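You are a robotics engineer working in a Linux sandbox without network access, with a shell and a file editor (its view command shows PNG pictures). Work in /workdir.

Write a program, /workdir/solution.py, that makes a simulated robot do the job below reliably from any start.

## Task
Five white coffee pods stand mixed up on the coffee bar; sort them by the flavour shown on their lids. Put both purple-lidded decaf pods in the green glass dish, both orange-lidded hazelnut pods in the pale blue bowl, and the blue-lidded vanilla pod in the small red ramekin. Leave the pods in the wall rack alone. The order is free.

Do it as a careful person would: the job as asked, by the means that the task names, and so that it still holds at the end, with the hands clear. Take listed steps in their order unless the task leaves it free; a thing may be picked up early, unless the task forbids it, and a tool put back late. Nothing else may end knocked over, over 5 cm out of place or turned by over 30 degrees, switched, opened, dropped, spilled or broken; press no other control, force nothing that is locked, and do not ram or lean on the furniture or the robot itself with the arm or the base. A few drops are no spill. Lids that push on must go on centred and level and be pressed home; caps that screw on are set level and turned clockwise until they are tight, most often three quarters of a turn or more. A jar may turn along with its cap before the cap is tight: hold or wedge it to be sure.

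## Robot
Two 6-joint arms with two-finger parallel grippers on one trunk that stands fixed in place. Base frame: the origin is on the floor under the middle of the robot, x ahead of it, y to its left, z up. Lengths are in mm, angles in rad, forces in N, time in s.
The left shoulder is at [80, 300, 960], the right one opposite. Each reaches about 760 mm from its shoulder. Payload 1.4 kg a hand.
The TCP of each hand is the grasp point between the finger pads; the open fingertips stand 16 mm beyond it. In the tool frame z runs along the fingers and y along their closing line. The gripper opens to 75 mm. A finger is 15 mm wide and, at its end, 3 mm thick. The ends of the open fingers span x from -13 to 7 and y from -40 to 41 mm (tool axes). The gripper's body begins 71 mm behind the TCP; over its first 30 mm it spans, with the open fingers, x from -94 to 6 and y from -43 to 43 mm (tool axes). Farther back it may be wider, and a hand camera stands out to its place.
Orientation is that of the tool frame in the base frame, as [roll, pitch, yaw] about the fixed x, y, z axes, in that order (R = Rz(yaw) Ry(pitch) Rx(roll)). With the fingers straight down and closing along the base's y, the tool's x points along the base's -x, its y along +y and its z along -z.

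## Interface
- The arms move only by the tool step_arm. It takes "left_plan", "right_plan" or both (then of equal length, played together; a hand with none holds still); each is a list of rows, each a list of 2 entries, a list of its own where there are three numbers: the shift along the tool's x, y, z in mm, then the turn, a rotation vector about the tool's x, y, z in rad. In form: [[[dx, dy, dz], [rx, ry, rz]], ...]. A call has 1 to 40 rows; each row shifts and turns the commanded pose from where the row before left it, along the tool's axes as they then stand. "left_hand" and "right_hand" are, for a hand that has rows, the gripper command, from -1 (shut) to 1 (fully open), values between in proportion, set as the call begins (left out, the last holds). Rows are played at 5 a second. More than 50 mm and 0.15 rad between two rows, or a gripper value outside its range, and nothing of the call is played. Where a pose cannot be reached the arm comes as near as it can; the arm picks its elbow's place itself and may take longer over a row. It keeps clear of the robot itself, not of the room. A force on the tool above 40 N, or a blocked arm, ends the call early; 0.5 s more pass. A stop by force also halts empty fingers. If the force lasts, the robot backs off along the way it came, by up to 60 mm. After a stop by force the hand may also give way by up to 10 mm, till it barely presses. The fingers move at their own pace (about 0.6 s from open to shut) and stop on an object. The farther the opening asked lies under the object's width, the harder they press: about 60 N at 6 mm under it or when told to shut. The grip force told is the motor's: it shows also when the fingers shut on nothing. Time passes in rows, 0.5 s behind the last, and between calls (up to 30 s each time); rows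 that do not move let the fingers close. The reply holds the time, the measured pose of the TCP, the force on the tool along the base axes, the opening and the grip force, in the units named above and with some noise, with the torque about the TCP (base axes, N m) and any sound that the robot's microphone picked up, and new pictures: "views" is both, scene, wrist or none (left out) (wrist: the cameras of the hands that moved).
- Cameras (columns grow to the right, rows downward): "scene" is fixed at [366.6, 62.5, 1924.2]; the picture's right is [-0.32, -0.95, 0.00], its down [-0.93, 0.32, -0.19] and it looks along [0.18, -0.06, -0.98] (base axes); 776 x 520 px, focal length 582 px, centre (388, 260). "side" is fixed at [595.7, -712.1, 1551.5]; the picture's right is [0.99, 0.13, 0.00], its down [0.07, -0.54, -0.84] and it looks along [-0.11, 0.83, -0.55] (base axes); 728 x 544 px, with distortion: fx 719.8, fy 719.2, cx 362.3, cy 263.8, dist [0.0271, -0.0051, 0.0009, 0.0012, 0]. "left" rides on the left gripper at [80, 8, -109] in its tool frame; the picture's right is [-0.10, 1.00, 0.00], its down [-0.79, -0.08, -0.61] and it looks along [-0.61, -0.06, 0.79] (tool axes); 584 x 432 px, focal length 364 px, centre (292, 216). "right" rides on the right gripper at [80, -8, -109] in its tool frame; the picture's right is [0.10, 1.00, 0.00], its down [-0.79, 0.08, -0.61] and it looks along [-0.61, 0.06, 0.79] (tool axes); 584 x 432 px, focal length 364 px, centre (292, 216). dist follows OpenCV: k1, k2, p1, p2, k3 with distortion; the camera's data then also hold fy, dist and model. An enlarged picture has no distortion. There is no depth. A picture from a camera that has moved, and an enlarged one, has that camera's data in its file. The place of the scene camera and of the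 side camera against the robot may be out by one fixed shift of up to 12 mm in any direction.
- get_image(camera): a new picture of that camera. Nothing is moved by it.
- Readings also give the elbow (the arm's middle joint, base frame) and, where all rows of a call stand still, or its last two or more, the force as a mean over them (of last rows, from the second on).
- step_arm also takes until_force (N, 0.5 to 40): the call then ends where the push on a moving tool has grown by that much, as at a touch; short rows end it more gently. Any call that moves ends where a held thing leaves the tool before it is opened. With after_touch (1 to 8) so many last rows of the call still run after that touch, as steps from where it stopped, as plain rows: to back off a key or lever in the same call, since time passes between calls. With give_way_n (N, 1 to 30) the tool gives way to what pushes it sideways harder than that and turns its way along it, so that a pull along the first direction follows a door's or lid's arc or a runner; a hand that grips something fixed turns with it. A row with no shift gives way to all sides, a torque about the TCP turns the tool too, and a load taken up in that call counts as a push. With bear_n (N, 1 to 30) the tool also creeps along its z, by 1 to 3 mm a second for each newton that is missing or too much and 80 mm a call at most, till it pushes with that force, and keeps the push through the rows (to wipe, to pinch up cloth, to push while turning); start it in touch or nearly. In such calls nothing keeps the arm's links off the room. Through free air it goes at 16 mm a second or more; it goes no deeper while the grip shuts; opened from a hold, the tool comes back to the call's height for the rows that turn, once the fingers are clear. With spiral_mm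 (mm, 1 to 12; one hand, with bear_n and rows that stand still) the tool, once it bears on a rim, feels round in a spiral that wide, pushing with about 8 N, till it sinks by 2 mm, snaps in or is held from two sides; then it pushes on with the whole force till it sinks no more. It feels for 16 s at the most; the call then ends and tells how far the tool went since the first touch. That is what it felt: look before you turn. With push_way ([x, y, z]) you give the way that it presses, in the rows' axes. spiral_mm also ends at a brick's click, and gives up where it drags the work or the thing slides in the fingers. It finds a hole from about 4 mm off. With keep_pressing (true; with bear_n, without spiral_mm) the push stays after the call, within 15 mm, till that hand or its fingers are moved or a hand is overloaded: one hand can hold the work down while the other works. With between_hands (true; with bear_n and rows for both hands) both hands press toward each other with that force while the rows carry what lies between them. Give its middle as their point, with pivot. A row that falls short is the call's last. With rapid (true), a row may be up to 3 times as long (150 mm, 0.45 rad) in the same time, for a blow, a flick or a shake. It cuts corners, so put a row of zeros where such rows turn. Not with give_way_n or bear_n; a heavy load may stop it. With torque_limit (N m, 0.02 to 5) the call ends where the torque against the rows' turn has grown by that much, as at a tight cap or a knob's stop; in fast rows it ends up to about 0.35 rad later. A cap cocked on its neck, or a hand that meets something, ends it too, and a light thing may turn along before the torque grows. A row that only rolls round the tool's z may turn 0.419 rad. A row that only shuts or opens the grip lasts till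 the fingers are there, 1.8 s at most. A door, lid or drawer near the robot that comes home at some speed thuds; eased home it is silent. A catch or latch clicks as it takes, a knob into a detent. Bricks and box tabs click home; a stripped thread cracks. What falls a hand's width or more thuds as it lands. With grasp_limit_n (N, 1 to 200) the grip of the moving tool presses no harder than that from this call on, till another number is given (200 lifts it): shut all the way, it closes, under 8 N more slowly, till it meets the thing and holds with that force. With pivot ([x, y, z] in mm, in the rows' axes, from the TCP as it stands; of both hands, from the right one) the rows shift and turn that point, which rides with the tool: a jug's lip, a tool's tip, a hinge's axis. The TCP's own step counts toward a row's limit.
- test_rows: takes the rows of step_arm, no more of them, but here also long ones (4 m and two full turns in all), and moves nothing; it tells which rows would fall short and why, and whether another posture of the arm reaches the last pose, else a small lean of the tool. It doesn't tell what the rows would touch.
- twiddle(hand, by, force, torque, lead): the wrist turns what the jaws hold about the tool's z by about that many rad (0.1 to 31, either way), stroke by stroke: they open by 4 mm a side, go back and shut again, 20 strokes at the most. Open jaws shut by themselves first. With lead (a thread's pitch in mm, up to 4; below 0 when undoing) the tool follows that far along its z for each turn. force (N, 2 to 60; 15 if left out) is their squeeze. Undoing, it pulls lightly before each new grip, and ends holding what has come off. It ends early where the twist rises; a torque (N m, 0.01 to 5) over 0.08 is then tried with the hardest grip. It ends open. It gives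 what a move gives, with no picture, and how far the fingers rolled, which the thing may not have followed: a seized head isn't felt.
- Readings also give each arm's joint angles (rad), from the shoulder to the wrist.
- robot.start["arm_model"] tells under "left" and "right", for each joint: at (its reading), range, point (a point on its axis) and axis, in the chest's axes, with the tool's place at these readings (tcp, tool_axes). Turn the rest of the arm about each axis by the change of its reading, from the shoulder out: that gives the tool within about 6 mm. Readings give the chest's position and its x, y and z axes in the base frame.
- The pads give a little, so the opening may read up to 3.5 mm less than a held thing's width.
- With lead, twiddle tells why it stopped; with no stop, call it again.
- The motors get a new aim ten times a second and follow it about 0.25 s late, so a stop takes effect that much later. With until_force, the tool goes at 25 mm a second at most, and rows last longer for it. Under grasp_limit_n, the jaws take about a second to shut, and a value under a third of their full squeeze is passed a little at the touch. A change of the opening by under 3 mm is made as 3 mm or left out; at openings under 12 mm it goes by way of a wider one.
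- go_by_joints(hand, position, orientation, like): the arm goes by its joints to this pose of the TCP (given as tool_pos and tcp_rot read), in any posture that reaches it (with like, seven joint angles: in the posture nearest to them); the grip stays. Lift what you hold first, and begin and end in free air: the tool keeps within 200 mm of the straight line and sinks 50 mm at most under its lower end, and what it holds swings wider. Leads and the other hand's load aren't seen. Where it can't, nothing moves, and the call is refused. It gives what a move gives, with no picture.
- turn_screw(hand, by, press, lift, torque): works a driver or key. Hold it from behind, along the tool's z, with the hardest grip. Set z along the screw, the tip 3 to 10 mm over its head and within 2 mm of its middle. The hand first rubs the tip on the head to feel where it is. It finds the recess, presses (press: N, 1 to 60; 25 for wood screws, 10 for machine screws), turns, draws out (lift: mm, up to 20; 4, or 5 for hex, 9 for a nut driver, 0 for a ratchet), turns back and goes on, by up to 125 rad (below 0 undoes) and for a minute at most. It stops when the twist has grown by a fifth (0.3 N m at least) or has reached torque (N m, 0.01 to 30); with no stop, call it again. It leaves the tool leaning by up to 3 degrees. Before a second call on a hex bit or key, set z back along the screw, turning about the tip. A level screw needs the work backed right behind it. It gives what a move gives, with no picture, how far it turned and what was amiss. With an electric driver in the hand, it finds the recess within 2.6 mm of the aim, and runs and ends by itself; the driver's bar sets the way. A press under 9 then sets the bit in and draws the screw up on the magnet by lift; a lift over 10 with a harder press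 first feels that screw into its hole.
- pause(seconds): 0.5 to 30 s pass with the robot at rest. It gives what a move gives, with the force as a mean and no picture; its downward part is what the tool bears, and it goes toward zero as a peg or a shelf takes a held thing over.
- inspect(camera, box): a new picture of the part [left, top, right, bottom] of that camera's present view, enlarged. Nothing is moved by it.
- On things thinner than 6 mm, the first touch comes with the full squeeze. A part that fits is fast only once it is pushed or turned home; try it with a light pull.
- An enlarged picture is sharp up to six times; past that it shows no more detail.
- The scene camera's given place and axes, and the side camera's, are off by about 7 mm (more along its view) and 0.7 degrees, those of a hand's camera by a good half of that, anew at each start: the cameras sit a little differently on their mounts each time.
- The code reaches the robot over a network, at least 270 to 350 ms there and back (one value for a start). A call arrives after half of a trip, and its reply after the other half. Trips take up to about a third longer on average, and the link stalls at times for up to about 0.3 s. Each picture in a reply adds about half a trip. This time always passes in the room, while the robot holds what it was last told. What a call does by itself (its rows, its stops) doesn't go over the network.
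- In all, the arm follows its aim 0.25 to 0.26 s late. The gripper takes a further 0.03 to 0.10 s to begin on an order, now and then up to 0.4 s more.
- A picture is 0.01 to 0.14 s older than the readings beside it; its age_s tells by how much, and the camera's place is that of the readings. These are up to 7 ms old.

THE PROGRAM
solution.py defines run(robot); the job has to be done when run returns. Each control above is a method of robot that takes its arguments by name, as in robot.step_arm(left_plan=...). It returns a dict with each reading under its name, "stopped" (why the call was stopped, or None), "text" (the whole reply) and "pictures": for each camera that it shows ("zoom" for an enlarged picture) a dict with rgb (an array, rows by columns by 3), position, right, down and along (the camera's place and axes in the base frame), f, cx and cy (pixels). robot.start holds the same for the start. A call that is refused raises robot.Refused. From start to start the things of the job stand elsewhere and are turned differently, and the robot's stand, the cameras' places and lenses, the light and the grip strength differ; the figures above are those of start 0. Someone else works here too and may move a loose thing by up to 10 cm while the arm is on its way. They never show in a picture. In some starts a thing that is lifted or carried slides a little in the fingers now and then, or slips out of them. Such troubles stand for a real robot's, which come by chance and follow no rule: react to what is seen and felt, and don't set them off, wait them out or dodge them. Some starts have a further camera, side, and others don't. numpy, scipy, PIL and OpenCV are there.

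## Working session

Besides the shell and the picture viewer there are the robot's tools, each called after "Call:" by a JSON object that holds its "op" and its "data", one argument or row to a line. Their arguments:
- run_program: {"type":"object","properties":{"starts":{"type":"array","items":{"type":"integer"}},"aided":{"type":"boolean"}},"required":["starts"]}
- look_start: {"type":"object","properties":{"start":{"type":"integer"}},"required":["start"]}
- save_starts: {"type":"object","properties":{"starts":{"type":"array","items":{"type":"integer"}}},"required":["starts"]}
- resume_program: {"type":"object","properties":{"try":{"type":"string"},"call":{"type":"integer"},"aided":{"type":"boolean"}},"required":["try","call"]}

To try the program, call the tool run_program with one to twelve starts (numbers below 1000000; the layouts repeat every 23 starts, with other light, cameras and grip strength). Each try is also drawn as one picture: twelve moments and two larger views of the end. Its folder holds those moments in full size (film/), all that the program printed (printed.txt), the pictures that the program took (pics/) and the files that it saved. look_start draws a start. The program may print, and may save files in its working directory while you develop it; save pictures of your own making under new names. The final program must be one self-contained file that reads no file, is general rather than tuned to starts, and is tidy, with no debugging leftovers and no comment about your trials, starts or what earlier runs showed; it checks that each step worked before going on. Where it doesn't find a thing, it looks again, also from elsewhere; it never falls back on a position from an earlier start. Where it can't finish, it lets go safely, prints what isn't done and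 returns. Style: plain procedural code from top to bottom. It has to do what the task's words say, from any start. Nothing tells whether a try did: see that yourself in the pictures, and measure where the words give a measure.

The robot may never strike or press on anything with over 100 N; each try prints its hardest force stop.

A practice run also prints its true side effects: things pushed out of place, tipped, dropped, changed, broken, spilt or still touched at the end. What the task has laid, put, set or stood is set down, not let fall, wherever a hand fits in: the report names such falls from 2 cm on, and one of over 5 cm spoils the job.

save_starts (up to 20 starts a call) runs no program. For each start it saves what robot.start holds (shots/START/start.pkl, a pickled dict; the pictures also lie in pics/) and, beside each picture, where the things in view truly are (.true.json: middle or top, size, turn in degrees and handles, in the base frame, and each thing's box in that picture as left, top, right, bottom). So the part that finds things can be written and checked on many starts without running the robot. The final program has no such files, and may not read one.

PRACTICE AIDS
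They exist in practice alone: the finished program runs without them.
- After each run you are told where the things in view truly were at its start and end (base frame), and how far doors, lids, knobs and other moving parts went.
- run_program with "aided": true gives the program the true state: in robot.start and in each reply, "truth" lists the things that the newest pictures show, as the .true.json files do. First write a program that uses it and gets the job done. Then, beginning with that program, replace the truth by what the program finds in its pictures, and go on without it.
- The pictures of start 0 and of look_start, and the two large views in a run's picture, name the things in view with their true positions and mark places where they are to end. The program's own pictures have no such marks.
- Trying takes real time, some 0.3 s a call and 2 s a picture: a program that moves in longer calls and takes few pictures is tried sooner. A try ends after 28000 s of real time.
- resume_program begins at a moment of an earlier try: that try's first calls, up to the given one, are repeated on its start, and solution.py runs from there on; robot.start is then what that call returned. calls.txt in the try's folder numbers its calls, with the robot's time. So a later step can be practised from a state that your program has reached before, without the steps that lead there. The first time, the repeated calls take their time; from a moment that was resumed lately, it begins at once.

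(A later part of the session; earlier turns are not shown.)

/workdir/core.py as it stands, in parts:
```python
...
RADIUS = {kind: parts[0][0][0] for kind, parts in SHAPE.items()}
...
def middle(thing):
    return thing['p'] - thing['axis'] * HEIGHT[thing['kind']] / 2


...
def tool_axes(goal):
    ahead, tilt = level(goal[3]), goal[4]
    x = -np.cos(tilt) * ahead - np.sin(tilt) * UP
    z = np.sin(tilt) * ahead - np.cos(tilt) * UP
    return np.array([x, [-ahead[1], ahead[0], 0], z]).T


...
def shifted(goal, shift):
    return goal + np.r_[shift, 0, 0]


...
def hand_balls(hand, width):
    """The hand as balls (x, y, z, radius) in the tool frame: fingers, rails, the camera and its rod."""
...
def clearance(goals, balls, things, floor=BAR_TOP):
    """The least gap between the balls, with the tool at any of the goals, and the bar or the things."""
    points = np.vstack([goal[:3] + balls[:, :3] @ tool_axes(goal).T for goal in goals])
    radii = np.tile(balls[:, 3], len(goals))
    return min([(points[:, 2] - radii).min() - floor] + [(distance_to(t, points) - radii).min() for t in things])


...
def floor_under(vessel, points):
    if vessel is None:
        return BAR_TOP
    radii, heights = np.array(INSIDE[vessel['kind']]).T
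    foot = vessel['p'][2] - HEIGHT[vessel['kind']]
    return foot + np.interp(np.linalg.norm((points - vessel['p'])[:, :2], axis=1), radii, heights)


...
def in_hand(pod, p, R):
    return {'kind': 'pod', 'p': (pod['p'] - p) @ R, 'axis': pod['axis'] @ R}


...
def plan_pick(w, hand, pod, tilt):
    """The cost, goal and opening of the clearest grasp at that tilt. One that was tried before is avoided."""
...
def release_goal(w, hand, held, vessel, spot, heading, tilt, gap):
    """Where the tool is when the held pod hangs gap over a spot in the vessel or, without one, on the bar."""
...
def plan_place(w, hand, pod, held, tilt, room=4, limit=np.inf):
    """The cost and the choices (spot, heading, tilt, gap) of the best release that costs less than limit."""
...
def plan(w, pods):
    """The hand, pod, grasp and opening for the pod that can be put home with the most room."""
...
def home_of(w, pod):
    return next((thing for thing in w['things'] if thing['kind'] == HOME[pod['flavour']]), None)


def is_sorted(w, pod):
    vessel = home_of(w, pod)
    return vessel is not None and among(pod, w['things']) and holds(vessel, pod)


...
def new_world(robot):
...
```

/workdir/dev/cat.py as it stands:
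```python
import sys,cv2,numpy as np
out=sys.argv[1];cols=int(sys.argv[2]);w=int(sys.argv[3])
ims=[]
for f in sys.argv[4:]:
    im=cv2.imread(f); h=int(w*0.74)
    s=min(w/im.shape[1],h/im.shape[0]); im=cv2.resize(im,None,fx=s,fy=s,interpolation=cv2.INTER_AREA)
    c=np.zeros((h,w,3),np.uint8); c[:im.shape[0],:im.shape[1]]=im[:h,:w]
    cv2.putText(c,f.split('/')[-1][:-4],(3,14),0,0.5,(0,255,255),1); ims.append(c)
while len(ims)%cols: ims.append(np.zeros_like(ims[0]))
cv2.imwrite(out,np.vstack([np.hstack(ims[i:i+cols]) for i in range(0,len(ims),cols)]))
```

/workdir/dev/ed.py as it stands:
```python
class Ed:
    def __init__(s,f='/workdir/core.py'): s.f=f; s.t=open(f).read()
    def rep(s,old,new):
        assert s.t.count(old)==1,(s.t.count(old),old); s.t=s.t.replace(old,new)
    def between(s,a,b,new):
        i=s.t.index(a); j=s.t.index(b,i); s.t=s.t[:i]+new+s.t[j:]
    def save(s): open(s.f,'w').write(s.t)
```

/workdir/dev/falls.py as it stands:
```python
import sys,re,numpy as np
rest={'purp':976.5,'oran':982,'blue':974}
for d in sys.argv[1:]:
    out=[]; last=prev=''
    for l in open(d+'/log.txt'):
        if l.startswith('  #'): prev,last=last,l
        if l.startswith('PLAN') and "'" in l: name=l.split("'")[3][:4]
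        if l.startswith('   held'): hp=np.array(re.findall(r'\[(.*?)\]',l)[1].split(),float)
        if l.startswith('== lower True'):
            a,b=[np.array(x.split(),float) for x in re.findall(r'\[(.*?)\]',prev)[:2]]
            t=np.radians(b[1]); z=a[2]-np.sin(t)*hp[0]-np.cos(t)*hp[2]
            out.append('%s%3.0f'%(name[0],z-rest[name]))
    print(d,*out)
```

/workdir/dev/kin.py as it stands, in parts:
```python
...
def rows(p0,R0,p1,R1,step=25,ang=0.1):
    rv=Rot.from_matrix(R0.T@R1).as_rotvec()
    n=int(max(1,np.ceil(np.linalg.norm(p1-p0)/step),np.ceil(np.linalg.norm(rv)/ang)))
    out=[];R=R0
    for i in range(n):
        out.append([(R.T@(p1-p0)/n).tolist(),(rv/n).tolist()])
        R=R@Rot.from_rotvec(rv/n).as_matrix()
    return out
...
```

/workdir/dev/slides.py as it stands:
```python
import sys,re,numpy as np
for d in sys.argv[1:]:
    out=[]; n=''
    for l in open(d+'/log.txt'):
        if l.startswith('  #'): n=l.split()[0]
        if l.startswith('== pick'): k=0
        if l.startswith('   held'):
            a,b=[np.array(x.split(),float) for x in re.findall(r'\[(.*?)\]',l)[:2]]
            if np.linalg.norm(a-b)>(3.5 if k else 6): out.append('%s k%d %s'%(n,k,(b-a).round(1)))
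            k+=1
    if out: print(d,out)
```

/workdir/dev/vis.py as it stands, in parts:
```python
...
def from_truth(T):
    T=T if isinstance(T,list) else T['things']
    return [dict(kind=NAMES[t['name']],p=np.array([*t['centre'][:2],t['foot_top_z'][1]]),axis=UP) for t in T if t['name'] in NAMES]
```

Call:
{"op": "run_program", "data": {
  "starts": [50,51,52,53,54,55,56,57]
}}

```text
start 50: the program ran to its end; ended at 249 s after 94 calls; force stops 0; side effects: none; picture: runs/016_start50/film.png
truly, at the start (base frame, mm): coffee pod middle [516.0, -60.0, 947.0], turned -115.0 degrees; candy dish middle [607.0, -193.0, 958.0], turned -178.0 degrees; coffee pod middle [470.0, -150.0, 947.0], turned 99.0 degrees; coffee pod middle [527.0, 160.0, 947.0], turned -39.0 degrees; cereal bowl middle [674.0, 146.0, 950.0], turned -1.0 degrees; coffee pod middle [634.0, 295.0, 947.0], turned -1.0 degrees; coffee pod middle [508.0, 53.0, 947.0], turned 43.0 degrees; ramekin middle [669.0, -57.0, 948.0], turned 171.0 degrees; creamer cup middle [603.0, -369.0, 945.0], turned -90.0 degrees; creamer cup middle [609.0, -409.0, 945.0], turned -50.0 degrees; creamer cup middle [614.0, -447.0, 945.0], turned -10.0 degrees; sachet basket middle [640.0, -400.0, 1040.0], turned -82.0 degrees; sweetener pack middle [642.0, -400.0, 998.0], turned -82.0 degrees; sweetener pack middle [659.0, -400.0, 1002.0], turned -82.0 degrees; sweetener pack middle [675.0, -400.0, 1006.0], turned -82.0 degrees; tall mug middle [564.0, -570.0, 1024.0], turned -94.0 degrees
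truly, at the end (base frame, mm): coffee pod middle [586.0, -191.0, 955.0], turned -128.0 degrees; candy dish middle [607.0, -193.0, 958.0], turned -178.0 degrees; coffee pod middle [630.0, -189.0, 954.0], turned 88.0 degrees; coffee pod middle [699.0, 137.0, 960.0], turned -36.0 degrees; cereal bowl middle [674.0, 146.0, 950.0], turned -1.0 degrees; coffee pod middle [653.0, 159.0, 960.0], turned -14.0 degrees; coffee pod middle [672.0, -55.0, 952.0], turned 21.0 degrees; ramekin middle [669.0, -57.0, 948.0], turned 171.0 degrees; tall mug middle [564.0, -570.0, 1024.0], turned -94.0 degrees; creamer cup middle [603.0, -369.0, 945.0], turned -90.0 degrees; creamer cup middle [609.0, -409.0, 945.0], turned -50.0 degrees; brewer lid middle [568.0, -590.0, 1228.0], turned to -0.0 degrees (shut 0.0, open 88.0); creamer cup middle [614.0, -447.0, 945.0], turned -10.0 degrees; sweetener pack middle [642.0, -400.0, 998.0], turned -82.0 degrees; sachet basket middle [640.0, -400.0, 1040.0], turned -82.0 degrees; sweetener pack middle [659.0, -400.0, 1002.0], turned -82.0 degrees
truly, parts that move: brewer lid turns from 0 (shut) to 88 (open) degrees: -0 at the start, -0 to -0 on the way, -0 at the end
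lower failed at call 53
All five pods are sorted.

start 51: the program ran to its end; ended at 233 s after 87 calls; force stops 0; side effects: none; picture: runs/016_start51/film.png
truly, at the start (base frame, mm): coffee pod middle [533.0, 8.0, 947.0], turned -108.0 degrees; candy dish middle [670.0, -65.0, 958.0], turned 166.0 degrees; coffee pod middle [521.0, -118.0, 947.0], turned -112.0 degrees; coffee pod middle [531.0, 209.0, 947.0], turned 111.0 degrees; cereal bowl middle [689.0, 319.0, 950.0], turned -7.0 degrees; coffee pod middle [527.0, 306.0, 947.0], turned 56.0 degrees; coffee pod middle [520.0, 92.0, 947.0], turned -51.0 degrees; ramekin middle [694.0, 111.0, 948.0], turned -168.0 degrees; sachet basket middle [690.0, -300.0, 1040.0], turned -82.0 degrees; tall mug middle [614.0, -470.0, 1024.0], turned -94.0 degrees; sweetener pack middle [709.0, -300.0, 1002.0], turned -82.0 degrees; sweetener pack middle [725.0, -300.0, 1006.0], turned -82.0 degrees; brew key middle [554.0, -453.0, 1159.0], slid to -0.0 (shut 0.0, open 2.0); pod brewer middle [660.0, -528.0, 1075.0], turned -90.0 degrees; brewer water tank middle [665.0, -583.0, 1082.0], turned -90.0 degrees; mug cupboard right door middle [519.0, 435.0, 492.0], turned to 0.0 degrees (shut 0.0, open 105.0)
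truly, at the end (base frame, mm): coffee pod middle [649.0, -69.0, 955.0], turned -124.0 degrees; candy dish middle [670.0, -65.0, 958.0], turned 166.0 degrees; coffee pod middle [691.0, -55.0, 954.0], turned -110.0 degrees; coffee pod middle [668.0, 325.0, 961.0], turned 125.0 degrees; cereal bowl middle [689.0, 319.0, 950.0], turned -7.0 degrees; coffee pod middle [714.0, 321.0, 960.0], turned 51.0 degrees; coffee pod middle [706.0, 111.0, 952.0], turned -42.0 degrees; ramekin middle [694.0, 111.0, 948.0], turned -168.0 degrees; brew key middle [554.0, -453.0, 1159.0], slid to -0.0 (shut 0.0, open 2.0); cup size dial middle [561.0, -583.0, 955.0], turned to 0.0 degrees (shut 0.0, open 120.0); tall mug middle [614.0, -470.0, 1024.0], turned -94.0 degrees; brewer lid middle [618.0, -490.0, 1228.0], turned to -0.0 degrees (shut 0.0, open 88.0)
truly, parts that move: brew key slides from 0 (shut) to 2 (open) mm: -0 at the start, -0 to -0 on the way, -0 at the end; mug cupboard right door turns from 0 (shut) to 105 (open) degrees: 0 at the start, 0 to 0 on the way, 0 at the end; brewer lid turns from 0 (shut) to 88 (open) degrees: -0 at the start, -0 to -0 on the way, -0 at the end; cup size dial turns from 0 (shut) to 120 (open) degrees: 0 at the start, 0 to 0 on the way, 0 at the end
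All five pods are sorted.

start 52: the program ran to its end; ended at 228 s after 87 calls; force stops 0; side effects: none; picture: runs/016_start52/film.png
truly, at the start (base frame, mm): coffee pod middle [620.0, -30.0, 947.0], turned -90.0 degrees; candy dish middle [660.0, -165.0, 958.0], turned -90.0 degrees; coffee pod middle [516.0, -88.0, 947.0], turned -30.0 degrees; coffee pod middle [561.0, 161.0, 947.0], turned -176.0 degrees; cereal bowl middle [714.0, 231.0, 950.0], turned 22.0 degrees; coffee pod middle [535.0, 287.0, 947.0], turned 136.0 degrees; coffee pod middle [567.0, 38.0, 947.0], turned 169.0 degrees; ramekin middle [716.0, 38.0, 948.0], turned 94.0 degrees; creamer cup middle [653.0, -319.0, 945.0], turned -90.0 degrees; creamer cup middle [659.0, -359.0, 945.0], turned -50.0 degrees; sachet basket middle [690.0, -350.0, 1040.0], turned -82.0 degrees; sweetener pack middle [692.0, -350.0, 998.0], turned -82.0 degrees; sweetener pack middle [709.0, -350.0, 1002.0], turned -82.0 degrees; tall mug middle [614.0, -520.0, 1024.0], turned -94.0 degrees; sweetener pack middle [725.0, -350.0, 1006.0], turned -82.0 degrees; brew key middle [554.0, -503.0, 1159.0], slid to -0.0 (shut 0.0, open 2.0)
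truly, at the end (base frame, mm): coffee pod middle [640.0, -171.0, 955.0], turned -96.0 degrees; candy dish middle [660.0, -165.0, 958.0], turned -90.0 degrees; coffee pod middle [683.0, -159.0, 954.0], turned -37.0 degrees; coffee pod middle [685.0, 242.0, 964.0], turned -142.0 degrees; cereal bowl middle [714.0, 231.0, 950.0], turned 23.0 degrees; coffee pod middle [738.0, 227.0, 960.0], turned 131.0 degrees; coffee pod middle [715.0, 37.0, 952.0], turned -180.0 degrees; ramekin middle [716.0, 38.0, 948.0], turned 94.0 degrees; brew key middle [554.0, -503.0, 1159.0], slid to -0.0 (shut 0.0, open 2.0); tall mug middle [614.0, -520.0, 1024.0], turned -94.0 degrees; cup size dial middle [561.0, -633.0, 955.0], turned to 0.0 degrees (shut 0.0, open 120.0); brewer lid middle [618.0, -540.0, 1228.0], turned to -0.0 degrees (shut 0.0, open 88.0); creamer cup middle [659.0, -359.0, 945.0], turned -50.0 degrees; creamer cup middle [653.0, -319.0, 945.0], turned -90.0 degrees
truly, parts that move: brew key slides from 0 (shut) to 2 (open) mm: -0 at the start, -0 to -0 on the way, -0 at the end; cup size dial turns from 0 (shut) to 120 (open) degrees: 0 at the start, 0 to 0 on the way, 0 at the end; brewer lid turns from 0 (shut) to 88 (open) degrees: -0 at the start, -0 to -0 on the way, -0 at the end
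All five pods are sorted.

start 53: the program ran to its end; ended at 229 s after 87 calls; force stops 0; side effects: none; picture: runs/016_start53/film.png
truly, at the start (base frame, mm): coffee pod middle [536.0, -17.0, 947.0], turned -63.0 degrees; candy dish middle [683.0, -146.0, 958.0], turned -2.0 degrees; coffee pod middle [515.0, -127.0, 947.0], turned 107.0 degrees; coffee pod middle [579.0, 157.0, 947.0], turned -81.0 degrees; cereal bowl middle [726.0, 262.0, 950.0], turned 164.0 degrees; coffee pod middle [539.0, 268.0, 947.0], turned -44.0 degrees; coffee pod middle [540.0, 69.0, 947.0], turned -131.0 degrees; ramekin middle [709.0, 56.0, 948.0], turned -110.0 degrees; creamer cup middle [653.0, -319.0, 945.0], turned -90.0 degrees; creamer cup middle [659.0, -359.0, 945.0], turned -50.0 degrees; creamer cup middle [664.0, -397.0, 945.0], turned -10.0 degrees; sachet basket middle [690.0, -350.0, 1040.0], turned -82.0 degrees; sweetener pack middle [692.0, -350.0, 998.0], turned -82.0 degrees; sweetener pack middle [709.0, -350.0, 1002.0], turned -82.0 degrees; tall mug middle [614.0, -520.0, 1024.0], turned -94.0 degrees; sweetener pack middle [725.0, -350.0, 1006.0], turned -82.0 degrees
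truly, at the end (base frame, mm): coffee pod middle [663.0, -149.0, 955.0], turned -83.0 degrees; candy dish middle [683.0, -146.0, 958.0], turned -2.0 degrees; coffee pod middle [706.0, -139.0, 954.0], turned 102.0 degrees; coffee pod middle [703.0, 256.0, 960.0], turned -75.0 degrees; cereal bowl middle [726.0, 262.0, 950.0], turned 164.0 degrees; coffee pod middle [752.0, 261.0, 960.0], turned -43.0 degrees; coffee pod middle [706.0, 55.0, 952.0], turned -124.0 degrees; ramekin middle [709.0, 56.0, 948.0], turned -110.0 degrees; brew key middle [554.0, -503.0, 1159.0], slid to -0.0 (shut 0.0, open 2.0); tall mug middle [614.0, -520.0, 1024.0], turned -94.0 degrees; cup size dial middle [561.0, -633.0, 955.0], turned to 0.0 degrees (shut 0.0, open 120.0); brewer lid middle [618.0, -540.0, 1228.0], turned to -0.0 degrees (shut 0.0, open 88.0); creamer cup middle [659.0, -359.0, 945.0], turned -50.0 degrees; creamer cup middle [664.0, -397.0, 945.0], turned -10.0 degrees; creamer cup middle [653.0, -319.0, 945.0], turned -90.0 degrees
truly, parts that move: brew key slides from 0 (shut) to 2 (open) mm: -0 at the start, -0 to -0 on the way, -0 at the end; brewer lid turns from 0 (shut) to 88 (open) degrees: -0 at the start, -0 to -0 on the way, -0 at the end; cup size dial turns from 0 (shut) to 120 (open) degrees: 0 at the start, 0 to 0 on the way, 0 at the end
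All five pods are sorted.

start 54: the program ran to its end; ended at 228 s after 85 calls; force stops 0; side effects: none; picture: runs/016_start54/film.png
truly, at the start (base frame, mm): coffee pod middle [559.0, -19.0, 947.0], turned -104.0 degrees; candy dish middle [610.0, -165.0, 958.0], turned -90.0 degrees; coffee pod middle [481.0, -78.0, 947.0], turned 77.0 degrees; coffee pod middle [507.0, 213.0, 947.0], turned 74.0 degrees; cereal bowl middle [675.0, 236.0, 950.0], turned 96.0 degrees; coffee pod middle [546.0, 392.0, 947.0], turned -82.0 degrees; coffee pod middle [511.0, 67.0, 947.0], turned 176.0 degrees; ramekin middle [666.0, 5.0, 948.0], turned -126.0 degrees; creamer cup middle [603.0, -319.0, 945.0], turned -90.0 degrees; creamer cup middle [609.0, -359.0, 945.0], turned -50.0 degrees; creamer cup middle [614.0, -397.0, 945.0], turned -10.0 degrees; sachet basket middle [640.0, -350.0, 1040.0], turned -82.0 degrees; sweetener pack middle [642.0, -350.0, 998.0], turned -82.0 degrees; tall mug middle [564.0, -520.0, 1024.0], turned -94.0 degrees; sweetener pack middle [659.0, -350.0, 1002.0], turned -82.0 degrees; sweetener pack middle [675.0, -350.0, 1006.0], turned -82.0 degrees
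truly, at the end (base frame, mm): coffee pod middle [590.0, -169.0, 955.0], turned -117.0 degrees; candy dish middle [610.0, -165.0, 958.0], turned -90.0 degrees; coffee pod middle [632.0, -158.0, 954.0], turned 63.0 degrees; coffee pod middle [700.0, 231.0, 960.0], turned 77.0 degrees; cereal bowl middle [675.0, 236.0, 950.0], turned 97.0 degrees; coffee pod middle [655.0, 253.0, 960.0], turned -101.0 degrees; coffee pod middle [670.0, 1.0, 952.0], turned 175.0 degrees; ramekin middle [666.0, 5.0, 948.0], turned -126.0 degrees; brew key middle [504.0, -503.0, 1159.0], slid to -0.0 (shut 0.0, open 2.0); tall mug middle [564.0, -520.0, 1024.0], turned -94.0 degrees; cup size dial middle [511.0, -633.0, 955.0], turned to 0.0 degrees (shut 0.0, open 120.0); brewer lid middle [568.0, -540.0, 1228.0], turned to -0.0 degrees (shut 0.0, open 88.0); creamer cup middle [609.0, -359.0, 945.0], turned -50.0 degrees; creamer cup middle [614.0, -397.0, 945.0], turned -10.0 degrees; creamer cup middle [603.0, -319.0, 945.0], turned -90.0 degrees; sweetener pack middle [642.0, -350.0, 998.0], turned -82.0 degrees
truly, parts that move: brewer lid turns from 0 (shut) to 88 (open) degrees: -0 at the start, -0 to -0 on the way, -0 at the end; brew key slides from 0 (shut) to 2 (open) mm: -0 at the start, -0 to -0 on the way, -0 at the end; cup size dial turns from 0 (shut) to 120 (open) degrees: 0 at the start, 0 to 0 on the way, 0 at the end
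All five pods are sorted.

start 55: the program ran to its end; ended at 232 s after 85 calls; force stops 0; side effects: none; picture: runs/016_start55/film.png
truly, at the start (base frame, mm): coffee pod middle [606.0, -46.0, 947.0], turned -3.0 degrees; candy dish middle [660.0, -165.0, 958.0], turned -90.0 degrees; coffee pod middle [510.0, 43.0, 947.0], turned -4.0 degrees; coffee pod middle [546.0, 192.0, 947.0], turned -19.0 degrees; cereal bowl middle [735.0, 242.0, 950.0], turned -150.0 degrees; coffee pod middle [528.0, 315.0, 947.0], turned 30.0 degrees; coffee pod middle [589.0, 31.0, 947.0], turned 131.0 degrees; ramekin middle [715.0, 49.0, 948.0], turned 179.0 degrees; creamer cup middle [653.0, -319.0, 945.0], turned -90.0 degrees; creamer cup middle [659.0, -359.0, 945.0], turned -50.0 degrees; creamer cup middle [664.0, -397.0, 945.0], turned -10.0 degrees; sachet basket middle [690.0, -350.0, 1040.0], turned -82.0 degrees; sweetener pack middle [692.0, -350.0, 998.0], turned -82.0 degrees; sweetener pack middle [709.0, -350.0, 1002.0], turned -82.0 degrees; tall mug middle [614.0, -520.0, 1024.0], turned -94.0 degrees; sweetener pack middle [725.0, -350.0, 1006.0], turned -82.0 degrees
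truly, at the end (base frame, mm): coffee pod middle [640.0, -170.0, 955.0], turned -20.0 degrees; candy dish middle [660.0, -165.0, 958.0], turned -90.0 degrees; coffee pod middle [683.0, -158.0, 954.0], turned -30.0 degrees; coffee pod middle [712.0, 244.0, 960.0], turned -23.0 degrees; cereal bowl middle [735.0, 242.0, 950.0], turned -150.0 degrees; coffee pod middle [761.0, 238.0, 960.0], turned 19.0 degrees; coffee pod middle [722.0, 48.0, 952.0], turned 137.0 degrees; ramekin middle [715.0, 49.0, 948.0], turned 178.0 degrees; brew key middle [554.0, -503.0, 1159.0], slid to -0.0 (shut 0.0, open 2.0); tall mug middle [614.0, -520.0, 1024.0], turned -94.0 degrees; cup size dial middle [561.0, -633.0, 955.0], turned to 0.0 degrees (shut 0.0, open 120.0); brewer lid middle [618.0, -540.0, 1228.0], turned to -0.0 degrees (shut 0.0, open 88.0); creamer cup middle [659.0, -359.0, 945.0], turned -50.0 degrees; creamer cup middle [664.0, -397.0, 945.0], turned -10.0 degrees; creamer cup middle [653.0, -319.0, 945.0], turned -90.0 degrees
truly, parts that move: brewer lid turns from 0 (shut) to 88 (open) degrees: -0 at the start, -0 to -0 on the way, -0 at the end; brew key slides from 0 (shut) to 2 (open) mm: -0 at the start, -0 to -0 on the way, -0 at the end; cup size dial turns from 0 (shut) to 120 (open) degrees: 0 at the start, 0 to 0 on the way, 0 at the end
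All five pods are sorted.

start 56: the program ran to its end; ended at 245 s after 87 calls; force stops 0; side effects: none; picture: runs/016_start56/film.png
truly, at the start (base frame, mm): coffee pod middle [587.0, -154.0, 947.0], turned 97.0 degrees; candy dish middle [635.0, -290.0, 958.0], turned 91.0 degrees; coffee pod middle [515.0, -281.0, 947.0], turned -18.0 degrees; coffee pod middle [537.0, 11.0, 947.0], turned 69.0 degrees; cereal bowl middle [731.0, 110.0, 950.0], turned -120.0 degrees; coffee pod middle [573.0, 213.0, 947.0], turned 12.0 degrees; coffee pod middle [572.0, -69.0, 947.0], turned 98.0 degrees; ramekin middle [690.0, -90.0, 948.0], turned 167.0 degrees; creamer cup middle [653.0, -469.0, 945.0], turned -90.0 degrees; creamer cup middle [659.0, -509.0, 945.0], turned -50.0 degrees; tea bag middle [649.0, 636.0, 935.0], turned -93.0 degrees; mug cupboard right door middle [519.0, 235.0, 492.0], turned to 0.0 degrees (shut 0.0, open 105.0); creamer cup middle [664.0, -547.0, 945.0], turned -10.0 degrees; sachet basket middle [690.0, -500.0, 1040.0], turned -82.0 degrees; left coffee cupboard door middle [519.0, -290.0, 492.0], turned to 0.0 degrees (shut 0.0, open 105.0); sweetener pack middle [692.0, -500.0, 998.0], turned -82.0 degrees
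truly, at the end (base frame, mm): coffee pod middle [615.0, -288.0, 955.0], turned 88.0 degrees; candy dish middle [635.0, -290.0, 958.0], turned 91.0 degrees; coffee pod middle [659.0, -287.0, 954.0], turned -19.0 degrees; coffee pod middle [707.0, 113.0, 960.0], turned 69.0 degrees; cereal bowl middle [731.0, 110.0, 950.0], turned -120.0 degrees; coffee pod middle [756.0, 103.0, 960.0], turned 9.0 degrees; coffee pod middle [681.0, -91.0, 952.0], turned 98.0 degrees; ramekin middle [690.0, -90.0, 948.0], turned 167.0 degrees; brew key middle [554.0, -653.0, 1159.0], slid to -0.0 (shut 0.0, open 2.0); creamer cup middle [653.0, -469.0, 945.0], turned -90.0 degrees; creamer cup middle [659.0, -509.0, 945.0], turned -50.0 degrees
truly, parts that move: mug cupboard right door turns from 0 (shut) to 105 (open) degrees: 0 at the start, 0 to 0 on the way, 0 at the end; left coffee cupboard door turns from 0 (shut) to 105 (open) degrees: 0 at the start, 0 to 0 on the way, 0 at the end; brew key slides from 0 (shut) to 2 (open) mm: -0 at the start, -0 to -0 on the way, -0 at the end
All five pods are sorted.

start 57: the program ran to its end; ended at 234 s after 87 calls; force stops 0; side effects: none; picture: runs/016_start57/film.png
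truly, at the start (base frame, mm): coffee pod middle [592.0, -87.0, 947.0], turned 27.0 degrees; candy dish middle [660.0, -215.0, 958.0], turned -90.0 degrees; coffee pod middle [521.0, -228.0, 947.0], turned -79.0 degrees; coffee pod middle [573.0, 58.0, 947.0], turned 88.0 degrees; cereal bowl middle [735.0, 190.0, 950.0], turned -173.0 degrees; coffee pod middle [560.0, 277.0, 947.0], turned -163.0 degrees; coffee pod middle [512.0, -44.0, 947.0], turned -1.0 degrees; ramekin middle [720.0, -4.0, 948.0], turned 37.0 degrees; sachet basket middle [690.0, -400.0, 1040.0], turned -82.0 degrees; sweetener pack middle [692.0, -400.0, 998.0], turned -82.0 degrees; sweetener pack middle [709.0, -400.0, 1002.0], turned -82.0 degrees; sweetener pack middle [725.0, -400.0, 1006.0], turned -82.0 degrees; tall mug middle [614.0, -570.0, 1024.0], turned -94.0 degrees; brew key middle [554.0, -553.0, 1159.0], slid to -0.0 (shut 0.0, open 2.0); mug cupboard right door middle [519.0, 335.0, 492.0], turned to 0.0 degrees (shut 0.0, open 105.0); cup size dial middle [561.0, -683.0, 955.0], turned to 0.0 degrees (shut 0.0, open 120.0)
truly, at the end (base frame, mm): coffee pod middle [640.0, -218.0, 955.0], turned 26.0 degrees; candy dish middle [660.0, -215.0, 958.0], turned -90.0 degrees; coffee pod middle [683.0, -210.0, 954.0], turned -83.0 degrees; coffee pod middle [708.0, 193.0, 960.0], turned 96.0 degrees; cereal bowl middle [735.0, 190.0, 950.0], turned -173.0 degrees; coffee pod middle [760.0, 186.0, 960.0], turned -167.0 degrees; coffee pod middle [719.0, -16.0, 952.0], turned -33.0 degrees; ramekin middle [720.0, -4.0, 948.0], turned 37.0 degrees; brew key middle [554.0, -553.0, 1159.0], slid to -0.0 (shut 0.0, open 2.0); tall mug middle [614.0, -570.0, 1024.0], turned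 -94.0 degrees; cup size dial middle [561.0, -683.0, 955.0], turned to 0.0 degrees (shut 0.0, open 120.0); brewer lid middle [618.0, -590.0, 1228.0], turned to -0.0 degrees (shut 0.0, open 88.0)
truly, parts that move: brew key slides from 0 (shut) to 2 (open) mm: -0 at the start, -0 to -0 on the way, -0 at the end; mug cupboard right door turns from 0 (shut) to 105 (open) degrees: 0 at the start, 0 to 0 on the way, 0 at the end; cup size dial turns from 0 (shut) to 120 (open) degrees: 0 at the start, 0 to 0 on the way, 0 at the end; left coffee cupboard door turns from 0 (shut) to 105 (open) degrees: 0 at the start, 0 to 0 on the way, 0 at the end; brewer lid turns from 0 (shut) to 88 (open) degrees: -0 at the start, -0 to -0 on the way, -0 at the end
All five pods are sorted.
```

```bash
cd /workdir; python3 dev/rep.py -s runs/016* | cut -c1-200; python3 dev/falls.py runs/016*; python3 dev/slides.py runs/016*; awk '/#45 /,/#62 /' runs/016_start50/log.txt | cut -c1-200
```

```text
runs/016_start50 ob ob lower!#53 S7#55
runs/016_start51 ob ob
runs/016_start52 ob ob
runs/016_start53 ob ob
runs/016_start54 ob ob
runs/016_start55 ob ob
runs/016_start56 ob ob c47.8/g15
runs/016_start57 ob ob c26.6/g5
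runs/016_start50 p -0 o 10 o  3 p 11 b  6
runs/016_start51 o 12 p  7 o  9 b 10 p 20
runs/016_start52 p -1 o  4 o 13 p 12 b 10
runs/016_start53 p  4 o  7 o  7 b  8 p 12
runs/016_start54 p -0 o  3 o  8 b 12 p 10
runs/016_start55 p -0 o  6 o  7 p 15 b 11
runs/016_start56 p -0 p 12 b  9 o 21 o  9
runs/016_start57 p  5 o  7 o  9 p 11 b 21
runs/016_start50 ['#56 k3 [5.7 0.  3.6]', '#85 k1 [5.  0.1 3. ]']
  #45 t118 l n5 [600.2 297.5 994.9] [-0.  47.7] lag [-3.   1.9  0.8] w 74.9 gf 0.0 F [-10.1, 0.2, -3.4]   
look True tool moved [-0.4  0.2  0.2] | bowl1 m0.81 s0.32 d1, oran5 m0.91 s1.00 d1
   target oran5 [635.7 295.2 968.9] 
  #46 t121 l n8 [624.8 297.1 972.7] [-0.1 47.6] lag [-3.8  1.7  1.4] w 74.9 gf 0.0 F [-6.4, 0.6, -2.3]   
look True tool moved [-0.3  0.3 -0.6] | bowl1 m0.73 s0.23 d1, oran5 m0.97 s1.00 d1
   target oran5 [635.8 295.2 968.9] 
  #47 t122 l n2 [628.7 297.6 970.6] [-0.1 47.7] lag [-2.9  2.3  2. ] w 74.9 gf 0.1 F [-0.6, 0.0, -0.4]   
  #48 t124 l n2 [630.7 295.5 969.1] [-0.2 47.7] lag [-3.2  2.1  2. ] w 74.9 gf 0.0 F [-7.4, 1.4, -1.5]   
  #49 t127 l n6 [633.2 294.5 969.7] [-0.4 48.1] lag [-0.6  1.1  2.6] w 48.2 gf 14.2 F [-3.0, 0.8, 0.1]   
== pick True
  #50 t130 l n8 [ 632.6  295.4 1029.8] [-0.3 48.3] lag [-0.5  0.9  1.9] w 48.2 gf 14.9 F [-13.4, 0.7, -5.1]   
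feel True tool moved [0. 0. 0.] | pod m0.97 s0.80 d0, pod m0.99 s0.81 d0, pod m0.96 s0.82 d1
   held [-1.1 -0.1  2.5] -> [-0.8 -0.2  2.6] lean 2 
plan_place cost 3.2 (array([-26.2,   6.6,   0. ]), 'head -14 tilt 48 gap 1')
  #51 t133 l n12 [ 545.6  179.1 1027.2] [-14.1  47.1] lag [ 1.9  0.4 -7.4] w 48.2 gf 14.4 F [4.1, -1.3, 2.0]   
look True tool moved [ 0.   0.3 -0.3] | S:rame0 m0.78 s1.00 d2, S:bowl1 m1.00 s1.00 d5, S:dish2 m0.84 s1.00 d3, S:purp3 m1.00 s1.00 d3, S:blue7 m1.00 s0.94 d8, rame0 m0.99 s1.00 d1, bowl1 m0.91 s0.64 
   target bowl1 [674.8 145.7 975. ] 
feel True tool moved [0. 0. 0.] | pod m1.00 s0.80 d0, pod m0.50 s0.85 d5, pod m0.98 s0.78 d2
   held [-0.8 -0.2  2.6] -> [-0.9 -0.2  2.3] lean 0 
  #52 t137 l n9 [ 645.3  154.2 1050.6] [-13.9  54.1] lag [1.4 0.7 3.1] w 48.2 gf 14.4 F [8.0, -0.9, 3.1]   
look True tool moved [ 0. -0.  0.] | S:rame0 m0.78 s1.00 d1, S:bowl1 m1.00 s0.49 d2, S:dish2 m0.85 s1.00 d3, S:purp3 m1.00 s1.00 d3, S:blue7 m1.00 s1.00 d8, rame0 m0.74 s0.18 d8, bowl1 m0.87 s0.24 d10
   target bowl1 [674.8 145.7 975. ] 
feel True tool moved [0. 0. 0.] | pod m0.94 s0.79 d0, pod m0.46 s0.82 d6, pod m0.91 s0.78 d3
   held [-0.9 -0.2  2.3] -> [-0.9 -0.2  2.4] lean 7 
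  #53 t140 l n9 [ 649.9  153.3 1032.2] [-13.9  52.9] lag [ 5.   0.2 34.7] w 48.2 gf 14.8 F [-8.5, 2.4, 2.2]   
== lower False
  #54 t144 l n14 [ 635.4  291.9 1056.9] [-0.6 49.8] lag [ 2.2 -2.5 -4.7] w 47.5 gf 12.4 F [-2.2, -1.0, -2.3]   
  #55 get_image
SURVEY 7
      rame0 [669.6 -57.5 969. ] lean 0  
      bowl1 [674.8 145.7 975. ] lean 0  
      dish2 [ 607.2 -193.6  991. ] lean 0  
      oran6 [700.9 136.4 987.4] lean 2 bowl 
      purp4 [ 623.5 -190.4  975. ] lean 5 dish 
      purp3 [516.5 -61.  969.1] lean 0  
      blue7 [509.   52.8 969. ] lean 0  
plan_place cost 3.5 (array([-28. ,  15.6,   0. ]), 'head -13 tilt 48 gap 1')
  #56 t148 l n11 [ 544.1  186.3 1029.2] [-13.4  47.1] lag [ 1.8  0.3 -4.8] w 47.5 gf 12.8 F [6.2, -1.1, 2.1]   
look True tool moved [ 0.1  0.2 -0.5] | S:rame0 m0.78 s1.00 d1, S:bowl1 m1.00 s1.00 d4, S:dish2 m0.88 s1.00 d3, S:purp3 m1.00 s1.00 d3, S:blue7 m1.00 s1.00 d8, rame0 m0.97 s1.00 d1, bowl1 m0.69 s0.67 
   target bowl1 [674.8 145.6 975. ] 
feel True tool moved [0. 0. 0.] | pod m1.00 s0.83 d7, pod m0.57 s0.82 d5, pod m0.68 s0.77 d6
   held [-0.9 -0.2  2.4] -> [ 4.8 -0.2  6. ] lean 1 
  #57 t152 l n9 [ 640.5  163.4 1045.3] [-13.2  53.5] lag [-2.4  1.1  1.8] w 47.5 gf 12.5 F [-7.9, 2.2, -3.9]   
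look True tool moved [ 4.5 -1.4 -5.4] | S:rame0 m0.80 s1.00 d1, S:bowl1 m1.00 s0.52 d3, S:dish2 m0.86 s1.00 d2, S:purp3 m1.00 s1.00 d3, S:blue7 m1.00 s1.00 d9, rame0 m0.76 s0.17 d6, bowl1 m0.91 s0.30 
   target bowl1 [674.7 145.5 975.1] 
feel True tool moved [0. 0. 0.] | pod m0.92 s0.83 d0, pod m0.67 s0.86 d2, pod m0.72 s0.84 d4
   held [ 4.8 -0.2  6. ] -> [ 4.7 -0.2  6.3] lean 6 
  #58 t155 l n8 [ 645.4  162.3 1007.5] [-13.4  48.7] lag [0.3 0.7 2.1] w 47.5 gf 12.3 F [8.4, -2.1, 3.6]   
  #59 t157 l n4 [647.1 160.9 992.6] [-13.4  48.2] lag [ 1.8 -0.6 -0.7] w 47.9 gf 12.8 F [6.5, -1.7, 2.3]   
  #60 t159 l n4 [645.9 161.4 990.5] [-13.4  47.8] lag [ 0.5 -0.1 -2.7] w 58.7 gf 0.1 F [3.2, -0.7, 1.5]   
== lower True
== place True
  #61 t163 l n18 [ 253.1  420.2 1081.6] [30.3 34.4] lag [ 2.9  0.4 -3.1] w 58.7 gf 0.1 F [1.3, -1.7, -2.7]   
  #62 get_image
```

```bash
cd /workdir && cat > /tmp/t.py <<'EOF'
import re,glob,numpy as np
R=[]
for f in glob.glob('runs/01[346]*/log.txt'):
    for l in open(f):
        if l.startswith('look True'):
            for m in re.finditer(r'(S:)?(\w{4})\d m(\S+) s(\S+) d(\d+)',l):
                if not m[1]: R.append((m[2] in('rame','bowl','dish'),float(m[3]),float(m[4]),int(m[5])))
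R=np.array(R)
for lo,hi in((.1,.15),(.15,.2),(.2,.25),(.25,.35),(.35,.5),(.5,1.1)):
    for a,b in((.55,.75),(.75,1.1)):
        k=(R[:,2]>lo)&(R[:,2]<=hi)&(R[:,1]>a)&(R[:,1]<=b)
        if k.any(): print(lo,hi,a,k.sum(),np.percentile(R[k,3],[50,90,97,100]))
EOF
python3 /tmp/t.py; cd runs/016_start50; python3 ../../dev/cat.py ../../dev/out.png 2 584 d052_left.jpg d057_left.jpg d052_held.jpg d056_held.jpg
```

```text
0.1 0.15 0.55 11 [1. 3. 3. 3.]
0.1 0.15 0.75 33 [2.   3.   5.08 7.  ]
0.15 0.2 0.55 11 [2.  5.  7.1 8. ]
0.15 0.2 0.75 65 [ 2.    5.    7.08 12.  ]
0.2 0.25 0.55 15 [2.   4.   4.58 5.  ]
0.2 0.25 0.75 50 [ 2.    4.1   5.53 10.  ]
0.25 0.35 0.55 32 [2.   3.   5.14 7.  ]
0.25 0.35 0.75 148 [ 2.  5.  6. 10.]
0.35 0.5 0.55 53 [ 2.    4.    5.44 10.  ]
0.35 0.5 0.75 270 [2. 4. 5. 8.]
0.5 1.1 0.55 107 [2. 4. 5. 7.]
0.5 1.1 0.75 1425 [ 2.  4.  5. 13.]
```

View /workdir/dev/out.png

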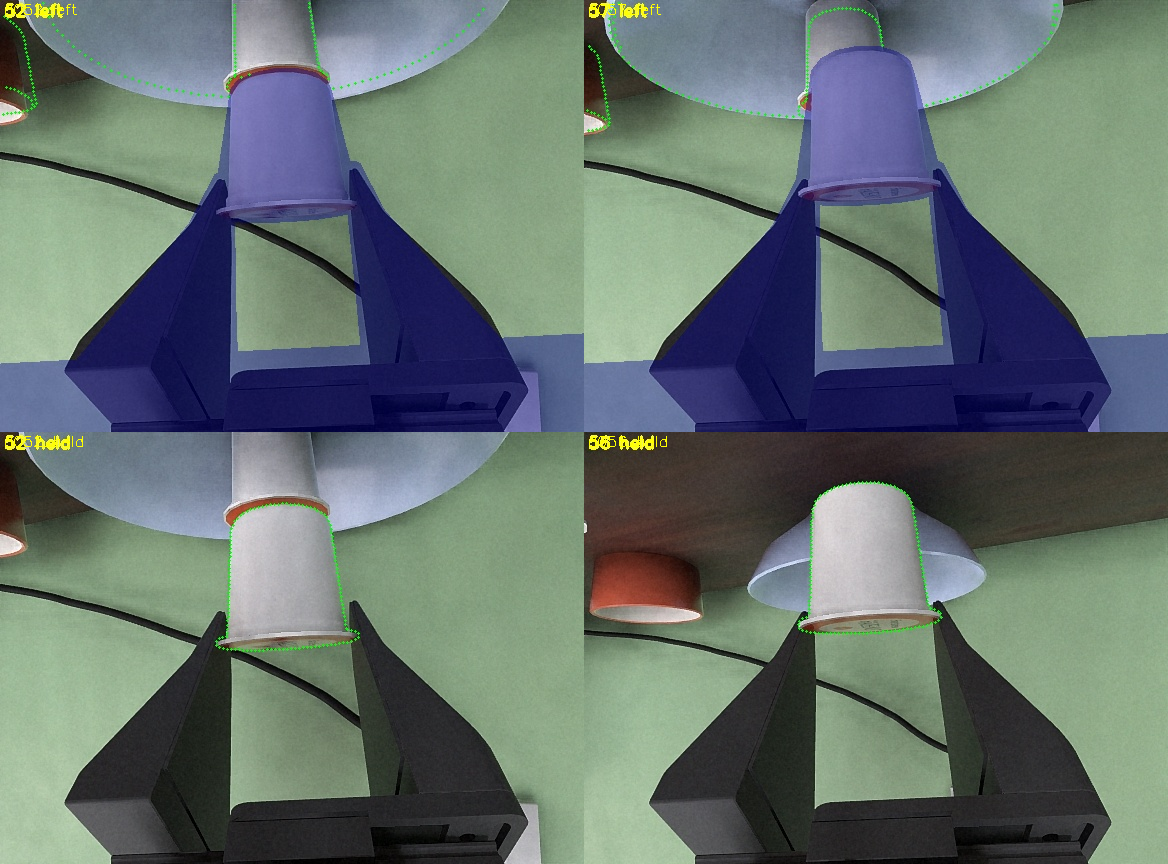

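```bash
cd /workdir && cat > /tmp/t.py <<'EOF'
import re,glob,numpy as np
R=[]
for f in glob.glob('runs/01[3456]*/log.txt'):
    k=1
    for l in open(f):
        if l.startswith('== pick True'): k=0
        if l.startswith('   held'):
            if k==0: R.append(np.array(re.findall(r'\[(.*?)\]',l)[1].split(),float))
            k+=1
R=np.array(R); print(len(R)); print(np.percentile(R,[0,5,25,50,75,95,100],axis=0).round(1))
EOF
python3 /tmp/t.py; awk '/#8[2-9] /,/#90 /' runs/016_start50/log.txt | grep -v "^      " | cut -c1-130 | head -30
```

```text
139
[[-8.8 -0.5 -1.8]
 [-5.1 -0.3 -0. ]
 [-2.  -0.2  2.3]
 [-0.8  0.   3. ]
 [-0.   0.1  3.6]
 [ 1.2  0.3  4.8]
 [ 2.3  0.4  7.1]]
  #82 t219 r n2 [506.6  51.3 971.2] [37.9 48.1] lag [ 0.1 -2.2  4.7] w 74.9 gf 0.0 F [-0.2, -0.9, 0.9]   
  #83 t223 r n6 [506.6  52.2 971.1] [37.9 48.2] lag [-0.  -1.3  4.6] w 48.6 gf 13.0 F [-2.4, -2.9, 0.2]   
== pick True
  #84 t226 r n8 [ 505.4   50.5 1031.5] [37.9 48.5] lag [-1.2 -1.7  2.5] w 48.2 gf 10.7 F [-4.5, -4.1, -2.5]   
feel True tool moved [0. 0. 0.] | pod m0.99 s0.80 d1, pod m1.00 s0.80 d2, pod m0.99 s0.77 d4
   held [ 0.1 -0.1  2.9] -> [1.6 0.  3.1] lean 4 
plan_place cost 3.5 (array([0., 0., 0.]), 'head 22 tilt 48 gap 1')
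  #85 t229 r n13 [ 605.4  -80.8 1035.3] [22.  48.3] lag [-1.9  1.8  4.2] w 47.9 gf 9.4 F [-10.5, -3.6, -4.7]   
look True tool moved [-1.5  1.3 -0.5] | S:rame0 m0.88 s0.91 d4, S:bowl1 m1.00 s1.00 d5, S:dish2 m0.98 s0.41 d1, rame0 m0.88 s0.58 
   target rame0 [669.6 -57.4 968.9] 
feel True tool moved [0. 0. 0.] | pod m0.97 s0.87 d6, pod m0.51 s0.81 d7, pod m0.62 s0.79 d7
   held [1.6 0.  3.1] -> [6.6 0.1 6.1] lean 4 
  #86 t232 r n7 [ 660.4  -59.  1048.7] [22. 59.] lag [-2.1  1.2  3.9] w 47.9 gf 9.6 F [-8.0, -3.0, -2.9]   
look True tool moved [-1.   0.3 -1.4] | S:rame0 m0.73 s0.58 d2, S:bowl1 m1.00 s1.00 d5, rame0 m0.93 s0.26 d2, bowl1 m0.57 s0.29 d3
   target rame0 [669.6 -57.3 968.9] 
feel True tool moved [0. 0. 0.] | pod m1.00 s0.87 d0, pod m0.76 s0.89 d1, pod m0.58 s0.80 d1
   held [6.6 0.1 6.1] -> [6.5 0.1 6.2] lean 15 
  #87 t236 r n9 [ 662.6  -57.9 1005.3] [22.  55.3] lag [-2.2  1.4  7.1] w 47.9 gf 10.0 F [1.2, 0.5, 2.5]   
  #88 t238 r n4 [663.3 -57.6 995.3] [21.8 54.1] lag [-1.9  1.5  9.3] w 47.9 gf 10.3 F [0.9, 1.1, 1.4]   
  #89 t239 r n2 [663.6 -58.1 994. ] [21.8 54. ] lag [-3.1  2.2 10. ] w 47.9 gf 10.0 F [-1.1, -0.2, -0.2]   
  #90 t240 r n2 [665.4 -59.  989.2] [21.8 53.8] lag [-2.5  2.1  5.2] w 47.9 gf 10.1 F [3.9, 2.9, 0.9]   
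```

```bash
cd /workdir && cat > /tmp/e4.py <<'EOF'
import sys; sys.path.insert(0,'/workdir/dev')
from ed import Ed
e=Ed()
e.rep("if s['match'] > 0.55 and s['share'] > 0.25:\n                sightings.append(s)","if s['match'] > 0.55 and s['share'] > 0.15:\n                sightings.append(s)")
e.rep("return shifted(goal, pod['p'] - tool_axes(goal) @ [-3, 0, 3])","return shifted(goal, pod['p'] - tool_axes(goal) @ LID_IN_HAND)")
e.rep("GRIP_FORCE = 15\n","LID_IN_HAND = np.array([-6.0, 0.0, 1.5])\nGRIP_FORCE = 15\n")
e.rep("FLAVOURS = ('purple', 'purple', 'orange', 'orange', 'blue')\n","FLAVOURS = ('purple', 'purple', 'orange', 'orange', 'blue')\nSPACING = {'dish': 56, 'bowl': 61}\n")
e.rep("max(0, 2 * RADIUS['pod'] + room - d)","max(0, SPACING[vessel['kind']] + room - d)")
e.rep("room=4, limit","room=0, limit")
e.rep("((4, 0), (8, 130), (13, 0), (18, 130))","((0, 0), (4, 130), (9, 0), (14, 130))")
e.save()
EOF
python3 /tmp/e4.py; cat > dev/t_plan.py <<'EOF'
import sys,pickle,json,time; sys.path.insert(0,'.'); sys.path.insert(0,'dev')
import core as C, numpy as np
from vis import from_truth
class Rb: pass
C.LID_IN_HAND=np.array(eval(sys.argv[1]),float); rows=[]
for s in range(23):
    d=pickle.load(open(f'shots/{s}/start.pkl','rb')); T=from_truth(json.load(open(f'shots/{s}/pics/000_scene.true.json')))
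    rb=Rb(); rb.start=d; w=C.new_world(rb); w['calibrated']={h:True for h in C.HANDS}
    pods=iter(w['job'][3:])
    for t in T:
        j=next(pods) if t['kind']=='pod' else next(v for v in w['job'] if v['kind']==t['kind'])
        j['p']=np.array(t['p'],float)
    w['things']=list(w['job']); out=[]; t0=time.time()
    while True:
        step=C.plan(w,[p for p in w['job'][3:] if not C.is_sorted(w,p)])
        if step is None: break
        hand,pod,goal,width=step; held=C.in_hand(pod,goal[:3],C.tool_axes(goal)); v=C.home_of(w,pod)
        pc=C.plan_pick(w,hand,pod,goal[4])[0]
        cost,ch=C.plan_place(w,hand,pod,held,goal[4]); g=C.release_goal(w,hand,held,v,*ch)
        others=[t for t in w['things'] if t is not pod]
        fall=g[2]+C.tool_axes(g)[2]@C.middle(held)-C.floor_under(v,v['p'][None])[0]-22
        cl=C.clearance([g],C.hand_balls(hand,59),others)
        r=np.linalg.norm(ch[0]); spot=ch[0]*(min(1,22/r) if v['kind']=='dish' and r>30 else 22/r if v['kind']=='dish' else 1)
        pod['p']=v['p']+spot; pod['p'][2]=C.floor_under(v,v['p'][None])[0]+44
        rows.append((pc,cost,fall,cl)); 
        if fall>17 or cl<6 or pc>12: out.append('%s p%.0f c%.0f f%.0f cl%.0f t%.0f'%(pod['flavour'][0],pc,cost,fall,cl,g[4]/C.DEG))
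    if out or not all(C.is_sorted(w,p) for p in w['job'][3:]): print(s,out,'%.0fs'%(time.time()-t0),all(C.is_sorted(w,p) for p in w['job'][3:]))
print(np.percentile(rows,[0,10,50,90,100],axis=0).round(1))
EOF
(python3 dev/t_plan.py "[-1,0,3]" > /tmp/a.txt 2>&1 &  python3 dev/t_plan.py "[-5,0,1.5]" > /tmp/b.txt 2>&1; wait); cat /tmp/a.txt /tmp/b.txt
```

```text
3 ['o p1 c41 f15 cl3 t73'] 45s True
22 ['b p0 c28 f16 cl6 t69'] 5s True
[[ 0.   0.6  1.   3.2]
 [ 0.   0.6  1.   7.2]
 [ 0.2  4.5  5.9 18.2]
 [ 0.6  5.5 10.9 23.9]
 [ 9.  41.4 16.1 28. ]]
0 ['b p1 c12 f8 cl5 t64'] 7s True
2 ['b p0 c9 f8 cl6 t58'] 5s True
3 ['b p0 c8 f7 cl6 t56', 'o p1 c52 f20 cl4 t73'] 54s True
4 ['b p0 c8 f7 cl6 t54'] 5s True
5 ['b p0 c8 f7 cl6 t54'] 15s True
6 ['b p1 c12 f8 cl5 t65'] 5s True
7 ['b p1 c9 f7 cl6 t61'] 14s True
8 ['b p0 c9 f7 cl6 t57'] 4s True
9 ['b p1 c12 f8 cl5 t63'] 6s True
10 ['b p0 c8 f7 cl6 t55'] 14s True
11 ['b p0 c27 f15 cl6 t67'] 10s True
12 ['b p0 c8 f7 cl6 t55'] 5s True
13 ['b p0 c9 f8 cl6 t60'] 4s True
14 ['b p0 c9 f8 cl6 t59'] 4s True
15 ['b p0 c8 f7 cl6 t54'] 12s True
16 ['b p0 c8 f7 cl6 t55'] 4s True
18 ['b p0 c9 f8 cl6 t58'] 4s True
19 ['b p0 c9 f8 cl6 t58'] 4s True
20 ['b p0 c9 f8 cl6 t60'] 9s True
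21 ['b p0 c8 f7 cl6 t54'] 4s True
22 ['b p0 c37 f15 cl4 t68'] 4s True
[[ 0.   0.6  1.   3.7]
 [ 0.   0.6  1.   5.8]
 [ 0.2  4.7  5.9 15.8]
 [ 0.6  9.2 10.8 23.2]
 [11.2 51.9 19.5 24.9]]
```

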